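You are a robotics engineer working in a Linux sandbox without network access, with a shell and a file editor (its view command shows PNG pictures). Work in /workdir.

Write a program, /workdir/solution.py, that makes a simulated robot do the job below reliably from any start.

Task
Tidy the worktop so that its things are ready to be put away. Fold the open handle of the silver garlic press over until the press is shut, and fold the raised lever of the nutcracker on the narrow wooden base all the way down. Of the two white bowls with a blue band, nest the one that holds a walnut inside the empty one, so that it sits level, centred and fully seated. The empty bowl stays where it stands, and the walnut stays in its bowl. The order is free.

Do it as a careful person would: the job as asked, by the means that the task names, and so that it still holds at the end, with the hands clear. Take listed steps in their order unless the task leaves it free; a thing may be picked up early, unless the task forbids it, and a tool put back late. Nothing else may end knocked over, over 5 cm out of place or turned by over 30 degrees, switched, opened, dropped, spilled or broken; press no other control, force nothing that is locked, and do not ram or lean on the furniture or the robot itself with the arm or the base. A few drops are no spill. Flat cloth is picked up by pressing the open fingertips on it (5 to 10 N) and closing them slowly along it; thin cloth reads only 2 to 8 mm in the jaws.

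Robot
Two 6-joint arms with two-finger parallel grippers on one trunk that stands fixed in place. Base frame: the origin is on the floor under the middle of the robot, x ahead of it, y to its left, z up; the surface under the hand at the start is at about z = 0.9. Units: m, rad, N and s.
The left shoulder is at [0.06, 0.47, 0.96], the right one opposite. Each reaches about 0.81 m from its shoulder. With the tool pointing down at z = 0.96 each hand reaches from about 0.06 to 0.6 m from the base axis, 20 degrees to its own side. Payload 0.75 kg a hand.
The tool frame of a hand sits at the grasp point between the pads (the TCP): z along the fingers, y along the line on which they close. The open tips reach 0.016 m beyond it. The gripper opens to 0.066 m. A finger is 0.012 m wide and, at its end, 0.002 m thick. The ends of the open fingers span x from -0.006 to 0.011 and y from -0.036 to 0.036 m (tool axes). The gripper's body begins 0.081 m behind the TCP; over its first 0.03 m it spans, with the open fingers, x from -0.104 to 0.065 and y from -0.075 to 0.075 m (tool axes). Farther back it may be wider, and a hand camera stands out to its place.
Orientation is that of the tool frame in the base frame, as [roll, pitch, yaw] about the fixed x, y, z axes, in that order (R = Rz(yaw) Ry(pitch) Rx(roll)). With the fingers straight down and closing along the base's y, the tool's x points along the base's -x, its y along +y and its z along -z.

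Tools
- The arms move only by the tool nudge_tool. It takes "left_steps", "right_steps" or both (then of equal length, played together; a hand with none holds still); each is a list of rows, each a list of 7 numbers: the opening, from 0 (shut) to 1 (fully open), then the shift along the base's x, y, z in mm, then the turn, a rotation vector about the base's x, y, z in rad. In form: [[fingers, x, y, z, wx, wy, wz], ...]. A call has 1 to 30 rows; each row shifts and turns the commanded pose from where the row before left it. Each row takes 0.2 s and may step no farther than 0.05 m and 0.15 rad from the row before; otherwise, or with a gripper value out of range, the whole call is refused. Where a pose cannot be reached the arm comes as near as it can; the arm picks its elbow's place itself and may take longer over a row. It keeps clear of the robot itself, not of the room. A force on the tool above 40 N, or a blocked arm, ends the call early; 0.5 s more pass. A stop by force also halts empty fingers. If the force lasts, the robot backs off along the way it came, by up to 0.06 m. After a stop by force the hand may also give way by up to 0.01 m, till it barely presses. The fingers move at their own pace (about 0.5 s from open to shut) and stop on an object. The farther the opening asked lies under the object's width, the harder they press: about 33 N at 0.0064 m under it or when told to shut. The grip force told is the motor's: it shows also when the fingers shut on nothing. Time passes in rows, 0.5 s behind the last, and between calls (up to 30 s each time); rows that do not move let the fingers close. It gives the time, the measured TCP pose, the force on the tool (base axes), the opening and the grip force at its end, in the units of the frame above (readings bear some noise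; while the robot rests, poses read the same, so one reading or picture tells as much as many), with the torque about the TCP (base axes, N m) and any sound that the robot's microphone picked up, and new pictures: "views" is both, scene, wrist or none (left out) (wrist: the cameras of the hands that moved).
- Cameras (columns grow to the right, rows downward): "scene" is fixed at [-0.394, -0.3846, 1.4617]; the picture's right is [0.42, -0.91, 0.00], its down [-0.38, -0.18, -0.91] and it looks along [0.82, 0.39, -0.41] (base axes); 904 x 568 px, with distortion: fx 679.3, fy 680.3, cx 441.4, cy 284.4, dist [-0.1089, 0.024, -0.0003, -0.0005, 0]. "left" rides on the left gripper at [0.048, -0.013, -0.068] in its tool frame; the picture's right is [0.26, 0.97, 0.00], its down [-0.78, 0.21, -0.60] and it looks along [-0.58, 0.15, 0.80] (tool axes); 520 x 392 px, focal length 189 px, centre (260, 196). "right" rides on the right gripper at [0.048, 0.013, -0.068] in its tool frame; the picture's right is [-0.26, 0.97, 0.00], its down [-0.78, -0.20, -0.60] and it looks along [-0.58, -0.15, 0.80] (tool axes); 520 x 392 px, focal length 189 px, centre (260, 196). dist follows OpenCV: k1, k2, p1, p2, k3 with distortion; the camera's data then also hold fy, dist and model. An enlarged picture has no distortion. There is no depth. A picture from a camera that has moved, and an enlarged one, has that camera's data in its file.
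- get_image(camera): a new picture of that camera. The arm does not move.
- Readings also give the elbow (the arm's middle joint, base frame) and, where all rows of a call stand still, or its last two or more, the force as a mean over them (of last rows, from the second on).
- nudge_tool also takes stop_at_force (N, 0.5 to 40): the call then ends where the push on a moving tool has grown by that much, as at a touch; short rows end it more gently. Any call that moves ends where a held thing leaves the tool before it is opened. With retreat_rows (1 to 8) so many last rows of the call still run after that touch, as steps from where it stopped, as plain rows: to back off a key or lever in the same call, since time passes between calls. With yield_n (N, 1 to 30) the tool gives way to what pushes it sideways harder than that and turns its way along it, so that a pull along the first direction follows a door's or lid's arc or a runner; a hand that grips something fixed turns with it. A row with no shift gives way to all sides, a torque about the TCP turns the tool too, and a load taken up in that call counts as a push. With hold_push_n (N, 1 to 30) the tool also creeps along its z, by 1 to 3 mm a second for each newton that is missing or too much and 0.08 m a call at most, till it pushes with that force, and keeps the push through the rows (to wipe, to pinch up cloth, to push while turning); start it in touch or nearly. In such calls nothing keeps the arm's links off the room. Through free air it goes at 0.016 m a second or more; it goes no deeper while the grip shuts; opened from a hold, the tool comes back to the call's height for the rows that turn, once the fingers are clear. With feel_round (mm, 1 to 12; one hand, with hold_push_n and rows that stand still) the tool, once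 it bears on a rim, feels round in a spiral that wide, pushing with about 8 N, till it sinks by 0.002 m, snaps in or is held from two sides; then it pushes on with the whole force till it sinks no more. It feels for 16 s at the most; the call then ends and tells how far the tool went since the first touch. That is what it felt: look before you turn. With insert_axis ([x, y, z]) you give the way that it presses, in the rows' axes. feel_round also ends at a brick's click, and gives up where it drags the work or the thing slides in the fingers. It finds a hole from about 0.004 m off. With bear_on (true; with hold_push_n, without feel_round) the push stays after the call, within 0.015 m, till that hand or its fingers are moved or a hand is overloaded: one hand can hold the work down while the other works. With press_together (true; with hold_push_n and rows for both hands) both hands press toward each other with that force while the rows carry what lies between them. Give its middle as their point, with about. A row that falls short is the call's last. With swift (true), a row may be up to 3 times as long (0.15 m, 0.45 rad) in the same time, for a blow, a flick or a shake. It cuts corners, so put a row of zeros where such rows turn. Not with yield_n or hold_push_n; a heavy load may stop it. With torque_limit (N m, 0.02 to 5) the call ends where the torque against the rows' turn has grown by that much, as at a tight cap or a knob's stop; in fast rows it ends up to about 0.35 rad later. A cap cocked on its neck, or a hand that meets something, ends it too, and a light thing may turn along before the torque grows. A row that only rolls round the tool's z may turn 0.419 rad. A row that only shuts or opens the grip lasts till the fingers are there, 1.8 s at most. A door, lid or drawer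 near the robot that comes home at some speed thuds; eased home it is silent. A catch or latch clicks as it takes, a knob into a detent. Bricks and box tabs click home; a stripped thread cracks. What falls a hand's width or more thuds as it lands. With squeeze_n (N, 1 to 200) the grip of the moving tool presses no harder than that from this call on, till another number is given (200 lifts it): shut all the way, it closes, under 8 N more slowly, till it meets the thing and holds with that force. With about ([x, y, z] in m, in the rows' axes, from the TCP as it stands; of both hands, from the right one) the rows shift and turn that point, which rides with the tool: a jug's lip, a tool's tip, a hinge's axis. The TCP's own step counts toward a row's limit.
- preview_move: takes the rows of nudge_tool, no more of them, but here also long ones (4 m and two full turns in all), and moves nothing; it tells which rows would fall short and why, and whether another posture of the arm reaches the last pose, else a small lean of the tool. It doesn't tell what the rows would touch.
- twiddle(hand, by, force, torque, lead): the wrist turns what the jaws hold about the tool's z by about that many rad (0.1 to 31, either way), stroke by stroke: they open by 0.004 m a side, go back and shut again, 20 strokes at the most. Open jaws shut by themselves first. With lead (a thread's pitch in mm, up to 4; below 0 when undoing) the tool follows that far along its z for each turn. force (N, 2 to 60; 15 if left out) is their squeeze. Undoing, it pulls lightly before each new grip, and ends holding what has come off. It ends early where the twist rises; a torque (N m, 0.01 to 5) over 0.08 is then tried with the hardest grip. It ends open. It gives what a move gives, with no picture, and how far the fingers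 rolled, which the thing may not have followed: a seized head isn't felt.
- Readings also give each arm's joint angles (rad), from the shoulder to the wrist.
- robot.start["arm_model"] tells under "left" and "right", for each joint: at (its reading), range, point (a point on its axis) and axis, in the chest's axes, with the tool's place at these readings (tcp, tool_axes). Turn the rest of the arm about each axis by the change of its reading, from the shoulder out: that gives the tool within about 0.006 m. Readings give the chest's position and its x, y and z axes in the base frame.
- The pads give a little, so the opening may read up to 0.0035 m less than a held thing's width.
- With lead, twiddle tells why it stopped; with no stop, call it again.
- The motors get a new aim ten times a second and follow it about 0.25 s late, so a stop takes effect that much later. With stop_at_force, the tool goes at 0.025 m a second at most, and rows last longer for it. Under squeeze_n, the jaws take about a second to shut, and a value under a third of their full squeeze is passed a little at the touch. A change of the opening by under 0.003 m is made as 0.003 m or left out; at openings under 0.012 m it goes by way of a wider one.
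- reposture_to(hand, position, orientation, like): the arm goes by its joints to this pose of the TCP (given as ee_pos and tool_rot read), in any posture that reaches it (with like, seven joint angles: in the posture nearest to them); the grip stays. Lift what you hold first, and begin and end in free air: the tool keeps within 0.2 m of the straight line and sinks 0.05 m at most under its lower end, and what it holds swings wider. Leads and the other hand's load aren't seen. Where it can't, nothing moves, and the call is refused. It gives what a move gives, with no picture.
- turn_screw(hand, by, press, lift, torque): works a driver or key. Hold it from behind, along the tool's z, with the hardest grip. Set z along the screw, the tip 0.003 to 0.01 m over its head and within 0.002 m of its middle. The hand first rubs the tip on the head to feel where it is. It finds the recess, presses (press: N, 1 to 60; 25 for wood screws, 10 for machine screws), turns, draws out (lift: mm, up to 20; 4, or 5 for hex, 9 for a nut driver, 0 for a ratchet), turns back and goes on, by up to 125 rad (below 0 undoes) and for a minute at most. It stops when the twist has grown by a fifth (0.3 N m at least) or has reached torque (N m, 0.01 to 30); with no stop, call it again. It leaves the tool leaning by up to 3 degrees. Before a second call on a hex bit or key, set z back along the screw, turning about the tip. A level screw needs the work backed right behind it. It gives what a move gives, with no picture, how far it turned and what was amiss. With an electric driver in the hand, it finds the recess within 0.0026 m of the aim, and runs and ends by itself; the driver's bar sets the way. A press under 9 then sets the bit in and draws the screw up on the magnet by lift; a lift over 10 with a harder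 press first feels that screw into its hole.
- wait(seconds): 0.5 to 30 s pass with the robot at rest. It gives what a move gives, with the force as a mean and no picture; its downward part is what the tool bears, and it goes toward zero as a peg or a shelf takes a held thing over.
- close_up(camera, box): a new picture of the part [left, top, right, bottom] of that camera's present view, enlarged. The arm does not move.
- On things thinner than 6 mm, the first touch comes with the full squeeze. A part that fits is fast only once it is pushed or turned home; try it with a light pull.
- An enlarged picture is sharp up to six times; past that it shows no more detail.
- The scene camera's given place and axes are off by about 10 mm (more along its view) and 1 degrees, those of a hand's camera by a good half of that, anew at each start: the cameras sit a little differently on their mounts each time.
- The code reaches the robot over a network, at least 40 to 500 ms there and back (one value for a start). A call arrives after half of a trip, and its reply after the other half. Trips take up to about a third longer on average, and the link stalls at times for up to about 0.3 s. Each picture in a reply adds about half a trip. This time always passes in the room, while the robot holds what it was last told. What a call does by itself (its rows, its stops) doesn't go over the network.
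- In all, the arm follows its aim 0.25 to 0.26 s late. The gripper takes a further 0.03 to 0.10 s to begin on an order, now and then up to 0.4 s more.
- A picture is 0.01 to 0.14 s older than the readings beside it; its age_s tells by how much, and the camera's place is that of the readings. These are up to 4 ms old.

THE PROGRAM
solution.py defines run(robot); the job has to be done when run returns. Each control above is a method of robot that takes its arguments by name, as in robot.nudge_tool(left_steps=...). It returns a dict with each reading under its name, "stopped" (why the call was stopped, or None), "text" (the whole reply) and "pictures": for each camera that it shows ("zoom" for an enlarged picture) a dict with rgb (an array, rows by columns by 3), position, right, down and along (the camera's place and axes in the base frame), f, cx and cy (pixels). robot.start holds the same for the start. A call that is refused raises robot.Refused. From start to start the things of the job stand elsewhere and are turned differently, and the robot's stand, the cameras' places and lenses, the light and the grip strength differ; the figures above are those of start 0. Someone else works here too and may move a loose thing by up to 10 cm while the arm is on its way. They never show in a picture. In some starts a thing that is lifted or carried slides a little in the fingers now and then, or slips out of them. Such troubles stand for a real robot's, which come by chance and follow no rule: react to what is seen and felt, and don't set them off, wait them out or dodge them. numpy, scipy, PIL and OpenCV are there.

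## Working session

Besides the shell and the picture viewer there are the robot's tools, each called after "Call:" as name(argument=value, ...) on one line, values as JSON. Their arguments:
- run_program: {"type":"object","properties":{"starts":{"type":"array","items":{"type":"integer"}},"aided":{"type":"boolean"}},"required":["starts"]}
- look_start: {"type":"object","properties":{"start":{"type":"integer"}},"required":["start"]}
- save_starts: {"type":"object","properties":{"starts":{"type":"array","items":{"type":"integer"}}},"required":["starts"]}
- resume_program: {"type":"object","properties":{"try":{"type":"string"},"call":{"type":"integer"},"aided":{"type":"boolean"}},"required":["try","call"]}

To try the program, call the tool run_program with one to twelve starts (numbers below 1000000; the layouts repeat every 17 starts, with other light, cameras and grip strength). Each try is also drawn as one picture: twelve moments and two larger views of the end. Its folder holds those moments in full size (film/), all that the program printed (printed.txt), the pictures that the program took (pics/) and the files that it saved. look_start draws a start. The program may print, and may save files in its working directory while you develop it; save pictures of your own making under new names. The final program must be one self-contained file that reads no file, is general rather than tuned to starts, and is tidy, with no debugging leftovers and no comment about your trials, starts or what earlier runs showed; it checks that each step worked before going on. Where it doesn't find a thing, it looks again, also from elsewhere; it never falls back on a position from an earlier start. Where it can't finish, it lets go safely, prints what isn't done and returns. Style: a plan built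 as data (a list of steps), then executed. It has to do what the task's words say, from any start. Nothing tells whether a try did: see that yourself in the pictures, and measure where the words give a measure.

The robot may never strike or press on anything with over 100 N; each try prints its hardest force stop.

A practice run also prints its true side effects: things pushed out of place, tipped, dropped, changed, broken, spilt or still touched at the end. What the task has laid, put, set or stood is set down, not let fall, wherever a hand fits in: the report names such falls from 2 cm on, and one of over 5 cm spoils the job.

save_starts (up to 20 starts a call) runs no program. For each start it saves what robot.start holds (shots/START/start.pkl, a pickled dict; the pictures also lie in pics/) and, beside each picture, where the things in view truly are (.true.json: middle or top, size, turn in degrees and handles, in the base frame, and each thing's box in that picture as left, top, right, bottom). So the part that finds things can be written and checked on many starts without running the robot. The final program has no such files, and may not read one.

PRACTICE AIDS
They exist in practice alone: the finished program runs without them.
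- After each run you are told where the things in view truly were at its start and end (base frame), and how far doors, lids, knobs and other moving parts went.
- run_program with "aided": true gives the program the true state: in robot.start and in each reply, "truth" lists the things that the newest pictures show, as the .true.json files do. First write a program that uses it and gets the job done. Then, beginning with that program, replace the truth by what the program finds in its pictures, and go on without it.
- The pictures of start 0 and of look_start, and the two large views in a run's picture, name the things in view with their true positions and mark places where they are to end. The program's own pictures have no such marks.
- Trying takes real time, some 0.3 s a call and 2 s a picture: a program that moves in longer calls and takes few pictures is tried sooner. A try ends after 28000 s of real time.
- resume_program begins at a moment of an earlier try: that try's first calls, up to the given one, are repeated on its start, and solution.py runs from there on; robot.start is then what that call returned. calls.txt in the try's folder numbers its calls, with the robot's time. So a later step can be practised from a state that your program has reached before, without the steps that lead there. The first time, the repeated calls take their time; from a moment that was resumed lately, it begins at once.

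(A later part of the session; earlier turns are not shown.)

```bash
cd /workdir; ls dev; wc -l dev/p*.py; cat dev/p1_core.py
```

```text
__pycache__
bench.py
bench2.py
bench3.py
bench4.py
build.py
c1.py
c2.py
collect.py
d1.py
d10.py
d11.py
d12.py
d13.py
d2.py
d3.py
d4.py
d5.py
d6.py
d7.py
d8.py
d9.py
driver.py
ds.py
f1.py
f2.py
f3.py
f4.py
f5.py
f6.py
g1.py
lag.py
lib.py
mont.py
mount.py
old2_p4.py
old_p4.py
ov.py
p1_core.py
p2_see.py
p3_move.py
p4_job.py
plans.py
sfm.pkl
sol.py
sol_v1.py
states.pkl
sum.py
t1.py
t2.py
t3.py
t4.py
t5.py
t6.py
t7.py
t8.py
t9.py
tr.py
  506 dev/p1_core.py
  319 dev/p2_see.py
  132 dev/p3_move.py
  599 dev/p4_job.py
   23 dev/plans.py
 1579 total
"""Tidy the worktop: fold the nutcracker's lever, shut the garlic press, nest the bowls.

The arms' readings are some degrees off and the cameras sit loosely on their mounts, so each
hand camera is first placed against its own fingers, and each arm's joint offsets are found
from the grain of the worktop. The things are then found by their shapes in the pictures.
"""
from collections import namedtuple
from contextlib import suppress
from functools import cached_property, partial

import cv2
import numpy as np
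from scipy.optimize import least_squares
from scipy.spatial import ConvexHull
from scipy.spatial.transform import Rotation

TOP = 0.9                       # height of the worktop
FULL_OPENING = 0.066
UP = np.array([0.0, 0.0, 1.0])

LOGGER = [print]  # build: drop
def log(*words): LOGGER[0](*words)  # build: drop
DUMP = []  # build: drop


class Setback(Exception):
    """A step did not go as it should; the message tells what was seen or felt."""


class Impasse(Setback):
    """A step cannot be done as things stand now."""


# ---------------------------------------------------------------- geometry

def unit(v):
    v = np.asarray(v, float)
    return v / np.linalg.norm(v, axis=-1, keepdims=True)


def heading(angle):
    """Level unit vector(s) at this angle from the base's x."""
    angle = np.asarray(angle, float)
    return np.stack([np.cos(angle), np.sin(angle), np.zeros_like(angle)], -1)


def turn(vector):
    """Rotation matrices of rotation vectors."""
    vector = np.array(vector, float)
    matrices = Rotation.from_rotvec(vector.reshape(-1, 3)).as_matrix()
    return matrices.reshape(*vector.shape, 3)


def pose(place=(0, 0, 0), axes=np.eye(3)):
    """4 x 4 poses from places and rotation matrices."""
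    place, axes = np.asarray(place, float), np.asarray(axes, float)
    result = np.zeros(np.broadcast_shapes(place.shape[:-1], axes.shape[:-2]) + (4, 4))
    result[..., :3, :3], result[..., :3, 3], result[..., 3, 3] = axes, place, 1
    return result


def tool_pose(place, along, closing):
    """The tool at a place, its fingers pointing `along` and closing along `closing`."""
    z = unit(along)
    y = unit(closing - z * np.sum(z * closing, -1, keepdims=True))
    y, z = np.broadcast_arrays(y, z)
    return pose(place, np.stack([np.cross(y, z), y, z], -1))


def shifted(poses, shift):
    return pose(poses[..., :3, 3] + shift, poses[..., :3, :3])


def carry(poses, points):
    """Points (n x 3) given in the poses' own axes, in the base frame."""
    return np.asarray(points, float) @ np.swapaxes(poses[..., :3, :3], -1, -2) + poses[..., None, :3, 3]


def step_between(start, end):
    """Shift and rotation vector, in base axes, that lead from one pose to another."""
    rotation = Rotation.from_matrix(end[:3, :3] @ start[:3, :3].T)
    return end[:3, 3] - start[:3, 3], rotation.as_rotvec()


def stepped(start, shift, rotation):
    return pose(start[:3, 3] + shift, turn(rotation) @ start[:3, :3])


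def ramp(value, zero, one):
    return np.clip((value - zero) / (one - zero), 0, 1)


# ---------------------------------------------------------------- pictures

def sample(image, pixels):
    """The image's values at sub-pixel places."""
    flat = np.clip(pixels.reshape(-1, 2), -1e4, 1e4).astype(np.float32)
    grid = np.pad(flat, ((0, -len(flat) % 1024), (0, 0))).reshape(-1, 1024, 2)
    values = cv2.remap(image, grid, None, cv2.INTER_LINEAR, borderMode=cv2.BORDER_REPLICATE)
    return values.reshape(-1, *image.shape[2:])[:len(flat)].reshape(pixels.shape[:-1] + image.shape[2:])


def stated_pose(picture):
    axes = np.column_stack([picture["right"], picture["down"], picture["along"]])
    return pose(picture["position"], Rotation.from_matrix(axes).as_matrix())


class View:
    """A picture with its camera's pose; `hidden` holds solids that may stand before the scene."""

    def __init__(self, picture, camera, hidden=()):
        self.picture, self.rgb, self.camera, self.hidden = picture, picture["rgb"], camera, hidden
        self.focal = np.array([picture["f"], picture.get("fy", picture["f"])], float)
        self.centre = np.array([picture["cx"], picture["cy"]], float)
        self.radial = np.array(picture.get("dist", [0, 0]), float)[:2]
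        self.size = np.array(self.rgb.shape[1::-1])

    @property
    def origin(self):
        return self.camera[:3, 3]

    def depth(self, points):
        return (points - self.origin) @ self.camera[:3, 2]

    def project(self, points):
        local = (points - self.origin) @ self.camera[:3, :3]
        flat = local[..., :2] / np.maximum(local[..., 2:], 1e-3)
        if self.radial.any():
            square = np.minimum(np.sum(flat ** 2, -1, keepdims=True), 1.5)
            flat = flat * (1 + self.radial[0] * square + self.radial[1] * square ** 2)
        return flat * self.focal + self.centre

    def shows(self, points):
        return (sample(self.open_area, self.project(points)) > 0.99) & (self.depth(points) > 0.02)

    @cached_property
    def open_area(self):
        area = np.zeros(self.rgb.shape[:2], np.float32)
        area[2:-2, 2:-2] = 1
        for solid in self.hidden:
            ahead = solid[self.depth(solid) > 0.004]
            if len(ahead) > 2:
                outline = cv2.convexHull(np.clip(self.project(ahead), -8000, 8000).astype(np.int32))
                cv2.fillConvexPoly(area, outline, 0)
        return area

    @cached_property
    def grey(self):
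        return self.rgb.astype(np.float32).mean(2)

    @cached_property
    def materials(self):
        """For each material, how much each pixel looks like it. The speckled worktop gives the neutral colour."""
        across, down = np.gradient(np.log(self.grey + 12))
        a, b, c = (cv2.GaussianBlur(v, (0, 0), 1.3) for v in (across ** 2, across * down, down ** 2))
        rough = np.sqrt(np.maximum((a + c) / 2 - np.hypot((a - c) / 2, b), 0)) * self.open_area
        rough /= np.percentile(rough[self.open_area > 0], 80)
        colour = cv2.GaussianBlur(self.rgb.astype(np.float32), (0, 0), 0.6) / self.rgb[rough > 1].mean(0)
        light = colour.mean(2)
        warm = (colour[..., 0] - colour[..., 2]) / (3 * light + 0.3)
        neutral = ramp(np.abs(warm + 0.05), 0.15, 0.07)
        wood = ramp(warm, 0.02, 0.1) * ramp(warm, 0.32, 0.24) * ramp(light, 0.4, 1.1)
        plain = ramp(rough, 0.5, 0.2)
        maps = dict(blue=ramp(warm, -0.08, -0.25), wood=wood, plain_wood=plain * wood, dark=ramp(light, 1.3, 0.2),
                    pale=neutral * ramp(np.sqrt(light), 0.8, 1.7), plain_pale=plain * neutral * ramp(light, 0.6, 1.1),
                    plain=plain, brown=ramp(warm, 0.04, 0.1))
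        return {name: image.astype(np.float32) for name, image in maps.items()}


# ---------------------------------------------------------------- arms

def finger_solids(width):
    """Points, in tool axes, that enclose each finger."""
    sections = [(0.018, -0.004, 0.009, 0.005), (-0.025, -0.018, 0.019, 0.02),
                (-0.045, -0.025, 0.027, 0.036), (-0.085, -0.03, 0.034, 0.045)]
    z, back, front, thick = np.array(sections).T
    levels = np.linspace(z[0], z[-1], 22)
    back, front, thick = (np.interp(-levels, -z, v) for v in (back, front, thick))
    points = np.array([(x, width / 2 + y, level)
                       for level, b, f, t in zip(levels, back, front, thick)
                       for x in np.linspace(b, f, 4) for y in (-0.001, t)])
    return [points, points * [1, -1, 1]]


class Arm:
    """One arm: its kinematics, its calibration and its moves. Poses are true ones unless named read."""

    JOINTS = [0, 1, 3, 4, 5, 6]
    ROW_SHIFT, ROW_TURN = 0.045, 0.14
    SLACK = np.array([0.003, 0.02, 0.008, 0.006, 0.006, 0.008])    # how far friction lets each joint trail

    def __init__(self, robot, side):
        self.robot, self.side, self.reply = robot, side, robot.start
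        model = robot.start["arm_model"][side]
        chest = np.array(robot.start["chest position"])
        self.at = np.array(model["at"])[self.JOINTS]
        self.limits = np.array(model["range"])[self.JOINTS]
        self.points = np.array(model["point"])[self.JOINTS] + chest
        self.axes = unit(np.array(model["axis"])[self.JOINTS])
        self.home = pose(model["tcp"] + chest,
                         Rotation.from_matrix(np.transpose(model["tool_axes"])).as_matrix())
        self.shoulder, elbow, wrist = self.points[[1, 2, 4]]
        self.upper, self.fore, self.hand = np.linalg.norm(
            [elbow - self.shoulder, wrist - elbow, self.home[:3, 3] - wrist], axis=1)
        senses = [UP, (0, -1, 0), (0, 1, 0), wrist - elbow, (0, 1, 0), self.home[:3, 2]]
        self.signs = np.sign(np.sum(self.axes * senses, 1))
        self.home_angles = self._link_angles(self.home)[0]
        self.command = self.read_pose
        self.lead = np.zeros(6)         # how far each joint's command has gone into that slack
        self.opening, self.stops = 1.0, 0
        self.stated_mount = np.linalg.inv(self.read_pose) @ stated_pose(robot.start["pictures"][side])
        self.placed_mount = self.stated_mount
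        self.errors = np.zeros(12)      # joint offsets, shift of the whole arm, turn of the camera

    # readings

    @property
    def joints(self):
        return np.array(self.reply[self.side + "_joint angles"])[self.JOINTS]

    @property
    def width(self):
        return self.reply[self.side + "_grip_width"]

    @property
    def read_pose(self):
        return pose(self.reply[self.side + "_ee_pos"],
                    Rotation.from_euler("xyz", self.reply[self.side + "_tool_rot"]).as_matrix())

    @property
    def pose(self):
        return self.correction(self.joints) @ self.read_pose

    # kinematics

    def forward(self, joints):
        rotations = turn(self.axes * (joints - self.at)[..., None])
        links = pose(self.points - (rotations @ self.points[..., None])[..., 0], rotations)
        result = self.home
        for k in reversed(range(6)):
            result = links[..., k, :, :] @ result
        return result

    def _link_angles(self, poses):
        x, y, z, place = np.moveaxis(poses[..., :3, :], -1, 0)
        wrist = place - self.hand * z - self.shoulder
        span = np.linalg.norm(wrist, axis=-1)
        bend = np.arccos(np.clip((span ** 2 - self.upper ** 2 - self.fore ** 2)
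                                 / (2 * self.upper * self.fore), -1, 1))
        swing = np.arctan2(wrist[..., 1], wrist[..., 0])
        rise = np.arcsin(wrist[..., 2] / span) + np.arctan2(self.fore * np.sin(bend),
                                                            self.upper + self.fore * np.cos(bend))
        ahead = heading(swing) * np.cos(rise - bend)[..., None] + UP * np.sin(rise - bend)[..., None]
        left = heading(swing + np.pi / 2)
        above = np.cross(ahead, left)
        roll = np.arctan2(np.sum(left * z, -1), -np.sum(above * z, -1))
        pitch = np.arccos(np.clip(np.sum(ahead * z, -1), -1, 1))
        twist = np.arctan2(np.sum(ahead * y, -1), -np.sum(ahead * x, -1))
        return np.stack([swing, rise, bend, roll, pitch, twist], -1), span

    def inverse(self, poses):
        return self.at + self.signs * (self._link_angles(poses)[0] - self.home_angles)

    def forearm(self, poses):
        """The places of the elbow and the wrist."""
        swing, rise = np.moveaxis(self._link_angles(poses)[0][..., :2, None], -2, 0)
        upper = heading(swing[..., 0]) * np.cos(rise) + UP * np.sin(rise)
        return self.shoulder + self.upper * upper, poses[..., :3, 3] - self.hand * poses[..., :3, 2]

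    def ease(self, poses):
        """How well poses suit the arm: 1 with room to spare, below 0 where it cannot take them."""
        poses = shifted(poses, -self.errors[6:9])
        angles, span = self._link_angles(poses)
        joints = self.inverse(poses) - self.errors[:6]
        to_limit = np.minimum(joints - self.limits[:, 0], self.limits[:, 1] - joints)
        return np.minimum.reduce([
            (self.upper + self.fore - 0.008 - span) / 0.07, (span - 0.2) / 0.08,
            (angles[..., 4] - 0.25) / 0.3, (np.delete(to_limit, 2, -1).min(-1) - 0.08) / 0.3,
            np.ones_like(span)])

    def correction(self, joints, errors=None):
        """What turns the read pose at these joint angles into the true one."""
        errors = self.errors if errors is None else errors
        return pose(errors[6:9]) @ self.forward(joints + errors[:6]) @ np.linalg.inv(self.forward(joints))

    def as_read(self, target):
        joints = self.inverse(shifted(target, -self.errors[6:9])) - self.errors[:6]
        return np.linalg.inv(self.correction(joints)) @ target

    # the hand's camera

    def mount(self, errors=None):
        """The camera's pose in tool axes. Its turn is about the fingertips, against which it was placed."""
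        rotation = turn((self.errors if errors is None else errors)[9:])
        tips = np.array([0, 0, 0.012])
        return pose(tips - rotation @ tips, rotation) @ self.placed_mount

    def read_pose_of(self, picture):
        return stated_pose(picture) @ np.linalg.inv(self.stated_mount)

    def view(self, picture, joints=None, hidden=()):
        tool = self.correction(self.joints if joints is None else joints) @ self.read_pose_of(picture)
        return View(picture, tool @ self.mount(), [*(carry(tool, f) for f in finger_solids(self.width)), *hidden])

    def own_view(self):
        """What the camera has in sight with the fingers open, in tool axes."""
        return View(self.robot.start["pictures"][self.side], self.mount(), finger_solids(FULL_OPENING))

    # moves

    def _play(self, rows):
        for first in range(0, len(rows), 30):
            chunk = rows[first:first + 30]
            self.reply = self.robot.nudge_tool(**{self.side + "_steps": chunk})
            if self.reply["stopped"]:
                self.command, self.lead = self.read_pose, np.zeros(6)
                raise Setback(self.reply["stopped"])
            for row in chunk:
                self.command = stepped(self.command, np.array(row[1:4]) / 1000, row[4:])

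    def _command(self, commands, pace):
        rows, last = [], self.command
        for command in commands:
            shift, rotation = step_between(last, command)
            count = int(np.ceil(max(np.linalg.norm(shift) / (self.ROW_SHIFT * pace),
                                    np.linalg.norm(rotation) / (self.ROW_TURN * pace), 1)))
            rows += [[self.opening, *(1000 * shift / count).tolist(), *(rotation / count).tolist()]] * count
            self.lead = np.clip(self.lead + self.inverse(command) - self.inverse(last), -self.SLACK, self.SLACK)
            last = command
        self._play(rows + [[self.opening, 0, 0, 0, 0, 0, 0]])

    def follow(self, path):
        """Go briskly through these poses in free air."""
        self._command([self.as_read(target) for target in path], 0.8)

    def glide(self, path):
        """Go slowly through closely spaced poses from where the tool has got to, taking up the slack first."""
        here, slack, commands = self.inverse(self.pose), np.zeros(6), []
        for there in self.inverse(np.array(path)):
            limit = 4 * np.abs(there - here)
            slack = slack + np.clip(self.SLACK * np.sign(there - here) - self.lead - slack, -limit, limit)
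            commands += [stepped(self.command, *step_between(self.pose, self.forward(joints + slack)))
                         for joints in ((there,) if commands else (here, there))]
            here = there
        self._creep(commands)

    def track(self, path):
        """Go through poses one by one, so that each move makes up for what the one before left."""
        for target in path:
            self.glide([target])

    def nudge(self, shift):
        self._creep([shifted(self.command, shift)])

    def _creep(self, commands):
        """Move slowly. Friction alone can read as a high force in a stretched arm, so a lone stop is let pass."""
        try:
            self._command(commands, 0.25)
            self.stops = max(self.stops - 0.5, 0)
        except Setback as setback:
            self.stops += 1
            if "force" not in str(setback) or self.stops > 3:
                self.stops = 0
                raise

    def settle(self, target, within):
        """Take up what the soft joints leave between the tool and its target."""
        for _ in range(4):
            shift, rotation = step_between(self.pose, target)
            if np.linalg.norm(shift) > within or np.linalg.norm(rotation) > 10 * within:
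                self.track([target])

    def grip(self, width):
        self.opening = float(min(width / FULL_OPENING, 1))
        self._play([[self.opening, 0, 0, 0, 0, 0, 0]])


# ---------------------------------------------------------------- calibration

def finger_outline(width):
    """Points on the fingers' outlines as the hand's camera sees them, their directions, and points inside."""
    edges = [((0.0074, 0.0036, 0.016), (0.0177, 0.0196, -0.029), 22),
             ((-0.0019, 0, 0.016), (-0.0206, 0.0049, -0.039), 28),
             ((-0.0019, 0, 0.016), (0.0074, 0, 0.016), 8)]
    aside = np.array([0, width / 2, 0])
    points = np.vstack([np.linspace(a, b, n + 2)[1:-1] for a, b, n in edges]) + aside
    directions = np.vstack([np.tile(unit(np.subtract(b, a)), (n, 1)) for a, b, n in edges])
    inside = np.tile(aside + [0.002, 0.004, -0.004], (len(points), 1))
    return [np.vstack([v, v * [1, -1, 1]]) for v in (points, directions, inside)]


def edge_normals(view, points, directions, inside):
    """Pixels of edge points, and unit normals there that point away from the inside."""
    pixels = view.project(points)
    along = view.project(points + 1e-4 * directions) - pixels
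    normals = unit(along[:, ::-1] * [1, -1] + 1e-12)
    outward = np.sum((pixels - view.project(inside)) * normals, 1)
    return pixels, normals * np.where(outward < 0, -1, 1)[:, None]


def place_hand_camera(arm, pictures):
    """Find the camera's true place on its mount from the open fingers, which stand still in its pictures."""
    view = View(pictures[0], arm.stated_mount)
    greys = np.array([View(p, None).grey for p in pictures])
    logs = np.log(greys / np.median(greys, (1, 2), keepdims=True) + 0.1)
    grain = np.array([np.abs(cv2.GaussianBlur(g, (0, 0), 0.7) - cv2.GaussianBlur(g, (0, 0), 1.6)) for g in logs])
    background = np.sort(logs, 0)[len(logs) // 2:].mean(0)
    points, directions, inside = finger_outline(FULL_OPENING)
    normals = edge_normals(view, points, directions, inside)[1]
    across, along = np.arange(-0.021, 0.022, 0.0015), np.arange(-0.03, 0.031, 0.0025)
    shifts = np.stack(np.meshgrid(across, across, along), -1).reshape(-1, 3) @ view.camera[:3, :3].T
    pixels = view.project(points - shifts[:, None])
    soft = cv2.GaussianBlur(background + 6 * np.median(grain, 0), (0, 0), 1.2)
    contrast = np.clip(sample(soft, pixels + 3 * normals) - sample(soft, pixels - 3 * normals), -0.7, 0.7)
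    change = np.append(shifts[contrast.mean(1).argmax()], np.zeros(3))

    def seen_from(change):
        return View(pictures[0], stepped(arm.stated_mount, change[:3], change[3:]))

    for reach in (5, 3, 2):
        pixels, normals = edge_normals(seen_from(change), points, directions, inside)
        offsets = np.arange(-reach - 1, reach + 1.01, 0.25)
        profiles = sample(np.exp(background), pixels[:, None] + offsets[:, None] * normals[:, None])
        found = pixels + offsets[4:-4][(profiles[:, 8:] - profiles[:, :-8]).argmax(1), None] * normals
        fit = least_squares(
            lambda c: np.append(np.sum((seen_from(c).project(points) - found) * normals, 1), c[3:] / 0.015),
            change, loss="soft_l1", f_scale=0.5, x_scale=[0.001] * 3 + [0.01] * 3)
        change = fit.x
    if np.mean(np.abs(fit.fun) < 1) < 0.7:
        raise Setback(f"the {arm.side} camera does not show its fingers clearly")
    arm.placed_mount = seen_from(change).camera


class GrainMap:
    """Finds the arms' errors by matching the worktop's grain between the hands' pictures."""

    SPREAD = np.array([0.02, 0.02, 0.02, 0.05, 0.05, 0.05, 0.003, 0.003, 0.006, 0.005, 0.005, 0.005])
    HALF = 220      # half the side, in mm, of the patch of worktop that a picture gives

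    def __init__(self, arms):
        self.arms, self.shots, self.matches = arms, [], []
        self.detector, self.matcher = cv2.SIFT_create(1500), cv2.BFMatcher()

    def add(self, arm, picture, joints=None):
        """Take in a picture of a hand at rest; gives the number of earlier ones that it overlaps."""
        joints = arm.joints if joints is None else joints
        view = arm.view(picture, joints)
        corner = np.append(view.origin[:2] + 0.2 * view.camera[:2, 2] - self.HALF / 1000, TOP)
        steps = np.arange(2 * self.HALF) / 1000
        patch = corner + np.stack([*np.meshgrid(steps, steps), np.zeros((len(steps),) * 2)], -1)
        usable = cv2.erode(view.shows(patch).astype(np.uint8), np.ones((7, 7)))
        keys, marks = self.detector.detectAndCompute(sample(view.grey, view.project(patch)).astype(np.uint8), usable)
        if len(keys) < 50:
            return 0
        places = corner + np.array([(*key.pt, 0) for key in keys]) / 1000
        shot = dict(arm=self.arms.index(arm), joints=joints, read=arm.read_pose_of(picture), marks=marks,
                    places=places, rays=unit(places - view.origin) @ view.camera[:3, :3])
        distances = [np.linalg.norm(old["places"].mean(0) - places.mean(0)) for old in self.shots]
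        found = [self._match(shot, k) for k in np.argsort(distances)[:6]]
        found = [match for match in found if match is not None]
        self.shots.append(shot)
        self.matches += found
        return len(found)

    def _match(self, shot, index):
        old = self.shots[index]
        pairs = [(a.queryIdx, a.trainIdx) for a, b in self.matcher.knnMatch(shot["marks"], old["marks"], k=2)
                 if a.distance < 0.75 * b.distance]
        here, there = np.array(pairs, int).reshape(-1, 2).T
        near = np.linalg.norm(shot["places"][here] - old["places"][there], axis=1) < 0.08
        here, there = here[near], there[near]
        if len(here) < 20:
            return None
        _, agree = cv2.findHomography(1000 * shot["places"][here, :2], 1000 * old["places"][there, :2],
                                      cv2.RANSAC, 1.5)
        good = np.flatnonzero(agree)
        if len(good) < 20:
            return None
        good = good[np.linspace(0, len(good) - 1, min(len(good), 40)).astype(int)]
        return (np.tile([len(self.shots), index], (len(good), 1)),
                np.stack([shot["rays"][here[good]], old["rays"][there[good]]], 1))

    def solve(self):
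        """Set the arms' errors so that matched marks fall on the same spots of the worktop."""
        if not self.matches:
            return
        shots, rays = (np.concatenate(part) for part in zip(*self.matches))
        owner, joints, read = (np.array([s[key] for s in self.shots]) for key in ("arm", "joints", "read"))

        def misfit(scaled):
            cameras = np.empty_like(read)
            for k, (arm, errors) in enumerate(zip(self.arms, scaled.reshape(-1, 12) * self.SPREAD)):
                own = owner == k
                if own.any():
                    cameras[own] = arm.correction(joints[own], errors) @ read[own] @ arm.mount(errors)
            origins = cameras[shots, :3, 3]
            directions = (cameras[shots, :3, :3] @ rays[..., None])[..., 0]
            lengths = (TOP - origins[..., 2:]) / directions[..., 2:]
            spots = (origins + lengths * directions)[..., :2]
            gaps = ((spots[:, 0] - spots[:, 1]) / lengths.mean(1) / 0.004).ravel()
            return np.concatenate([gaps / (1 + gaps ** 2) ** 0.25 / 3, scaled])

        start = np.concatenate([arm.errors / self.SPREAD for arm in self.arms])
        result = least_squares(misfit, start, max_nfev=20, ftol=1e-4).x.reshape(-1, 12) * self.SPREAD
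        for arm, errors in zip(self.arms, result):
            arm.errors = errors
```

```bash
cd /workdir; cat dev/p3_move.py
```

```text
from p2_see import *  # build: drop


# ---------------------------------------------------------------- keeping clear

HAND_BODY = [((-0.104, -0.075, -0.2), (0.065, 0.075, -0.081)), ((0.028, -0.035, -0.1), (0.07, 0.035, -0.06))]
ALL_ROUND = heading(np.arange(0, 2 * np.pi, 0.2)) - 0.8 * UP        # lines of sight, from any side and aslant


def hand_boxes(width=FULL_OPENING):
    """Boxes, in tool axes, round the hand with its fingers this far open."""
    fingers = [(-0.008, 0.012, 0.008, -0.005, 0.016), (-0.018, 0.018, 0.02, -0.03, -0.005),
               (-0.03, 0.034, 0.04, -0.081, -0.03)]
    return HAND_BODY + [((back, -width / 2 - thick, low), (front, width / 2 + thick, high))
                        for back, front, thick, low, high in fingers]


def arm_balls(arm, poses):
    """Balls that stand for the hand and the forearm at these tool poses."""
    hand = carry(poses, [(0, 0, -0.005), (0, 0, -0.05), (-0.02, 0, -0.115), (-0.02, 0, -0.17)])
    centres = np.concatenate([hand, np.linspace(*arm.forearm(poses), 6, axis=-2)], -2).reshape(-1, 3)
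    return np.column_stack([centres, np.resize([0.025, 0.06, 0.1, 0.09] + [0.05] * 6, len(centres))])


def hand_solids(arm):
    """Points, in the base frame, that enclose each part of a hand."""
    boxes = [lattice(*zip(low, high)) for low, high in HAND_BODY]
    return [carry(arm.pose, solid) for solid in finger_solids(arm.width) + boxes]


def clearance(arm, poses, balls, boxes=hand_boxes(), floor=TOP):
    """For each tool pose, the least gap from the hand's boxes and the forearm to the balls and the floor."""
    low, high = np.array(boxes).transpose(1, 0, 2)
    upward = poses[..., None, 2, :3]
    gaps = poses[..., 2, 3] - floor + np.minimum(low * upward, high * upward).sum(-1).min(-1)
    if len(balls):
        local = (balls[:, :3] - poses[..., None, :3, 3]) @ poses[..., :3, :3]
        for box in zip(low, high):
            gaps = np.minimum(gaps, (np.linalg.norm(local - np.clip(local, *box), axis=-1) - balls[:, 3]).min(-1))
        elbow, wrist = (joint[..., None, :] for joint in arm.forearm(poses))
        share = np.clip(np.sum((balls[:, :3] - elbow) * (wrist - elbow), -1, keepdims=True) / arm.fore ** 2, 0, 1)
        apart = np.linalg.norm(balls[:, :3] - elbow - share * (wrist - elbow), axis=-1)
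        gaps = np.minimum(gaps, (apart - balls[:, 3]).min(-1) - 0.06)
    return gaps


def travel(arm, target, balls):
    """Take the empty hand to a target, in an arch over what stands between."""
    start, end = arm.inverse(arm.pose), arm.inverse(target)
    shares = np.linspace(0, 1, 21)[:, None]
    ends = clearance(arm, np.array([arm.pose, target]), balls).min()
    ways = []
    for lift in (0, 0.1, 0.2, 0.35, 0.5):
        joints = start + (end - start) * (ramp(shares, 0.15, 0.85) if lift else shares)
        joints[:, 1:2] += arm.signs[1] * lift * np.minimum(ramp(shares, 0, 0.3), ramp(shares, 1, 0.7))
        way = arm.forward(joints)
        wanted = np.minimum(ends - 0.004 + 0.4 * np.minimum(shares, 1 - shares)[:, 0], 0.06)
        ways.append((min((clearance(arm, way, balls) - wanted).min(), 0) - 0.01 * lift, way))
    way = max(ways, key=lambda entry: entry[0])[1]
    if clearance(arm, way, balls).min() < min(ends, 0.01) - 0.008:
        raise Setback(f"there is no clear way for the {arm.side} hand")
    arm.follow([*thinned(way[:-1]), target])


def thinned(way):
    """The poses of a way that lie a row's step apart, without its first."""
    kept = [way[0]]
    for target in way[1:]:
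        shift, rotation = step_between(kept[-1], target)
        if np.linalg.norm(shift) > 0.02 or np.linalg.norm(rotation) > 0.06:
            kept.append(target)
    return kept[1:]


def blocked(eyes, points, balls):
    """For each eye, the share of the points that lie behind one of the balls."""
    sights = points - eyes[:, None]
    centres = balls[:, :3] - eyes[:, None]
    along = unit(sights) @ np.swapaxes(centres, 1, 2)
    hit = np.sum(centres ** 2, -1)[:, None] - along ** 2 < balls[:, 3] ** 2
    return np.any(hit & (along > 0) & (along < np.linalg.norm(sights, axis=-1, keepdims=True)), -1).mean(1)


def viewpoints(arm, points, balls, sights, screens):
    """Tool poses that show these points well past the screens, from about one of these directions, with merits."""
    centre = (points.min(0) + points.max(0)) / 2
    swing, dip, roll, aim, distance = grid(
        np.radians(np.arange(-90, 91, 22.5)), np.radians([25, 40, 55, 70]), np.radians([-60, -30, 0, 30, 60]),
        np.radians([5, 15, 25]), [0.2, 0.25, 0.3, 0.37])
    bearing = np.arctan2(*(centre - arm.shoulder)[1::-1]) + swing
    sight = heading(bearing) * np.cos(dip)[:, None] - UP * np.sin(dip)[:, None]
    closing = (turn(sight * roll[:, None]) @ heading(bearing + np.pi / 2)[..., None])[..., 0]
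    poses = tool_pose(centre - sight * distance[:, None], sight, closing)
    poses = poses @ pose(axes=turn(np.outer(aim, [0, 1, 0]))) @ pose(-arm.mount()[:3, 3])
    ease = arm.ease(poses)
    keep = np.flatnonzero(ease > 0.1)
    keep = keep[clearance(arm, poses[keep], balls) > 0.05]
    poses = poses[keep]
    if not len(poses):
        return poses, np.zeros(0)
    shown = arm.own_view().shows(carry(np.linalg.inv(poses), points)).mean(1)
    shown -= blocked((poses @ arm.mount())[:, :3, 3], points, screens)
    effort = np.abs(arm.inverse(poses) - arm.inverse(arm.home)).max(1)
    return poses, (2 * shown + (sight[keep] @ unit(sights).T).max(1) - 2 * distance[keep]
                   + 0.2 * ease[keep] - 0.1 * effort)


def best_way(arms, ways, penalty, gaps):
    """The arm and the index of the way that is best within reach and clear of things, or None.

    `gaps` gives, for an arm and some of the ways, each kind of clearance that matters.
    The last kind is to the fence, which may be grazed where there is no other way.
    """
    best, merit = None, -5
    for arm in arms:
        jumps = np.abs(np.diff(arm.inverse(ways), axis=-2)).max((-1, -2))
        ease = np.minimum(arm.ease(ways).min(-1), 4 * (1 - jumps))
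        order = np.argsort(penalty - ease)
        order = order[ease[order] > 0]
        for first in range(0, len(order), 50):
            some = order[first:first + 50]
            if ease[some[0]] - penalty[some[0]] <= merit:
                break
            free = np.array(gaps(arm, ways[some]))
            tight = 25 * np.maximum(0.025 - free, 0).sum(0) + 100 * np.maximum(0.008 - free[:-1], 0).sum(0)
            barred = (free[:-1].min(0) < 0) | (free[-1] < -0.03)
            merits = ease[some] - penalty[some] - tight - 10 * barred
            if merits.max() > merit:
                best, merit = (arm, some[merits.argmax()]), merits.max()
                INFO[:] = np.r_[ease[best[1]], free[:, merits.argmax()]],  # build: drop
    return best
INFO = []  # build: drop
```

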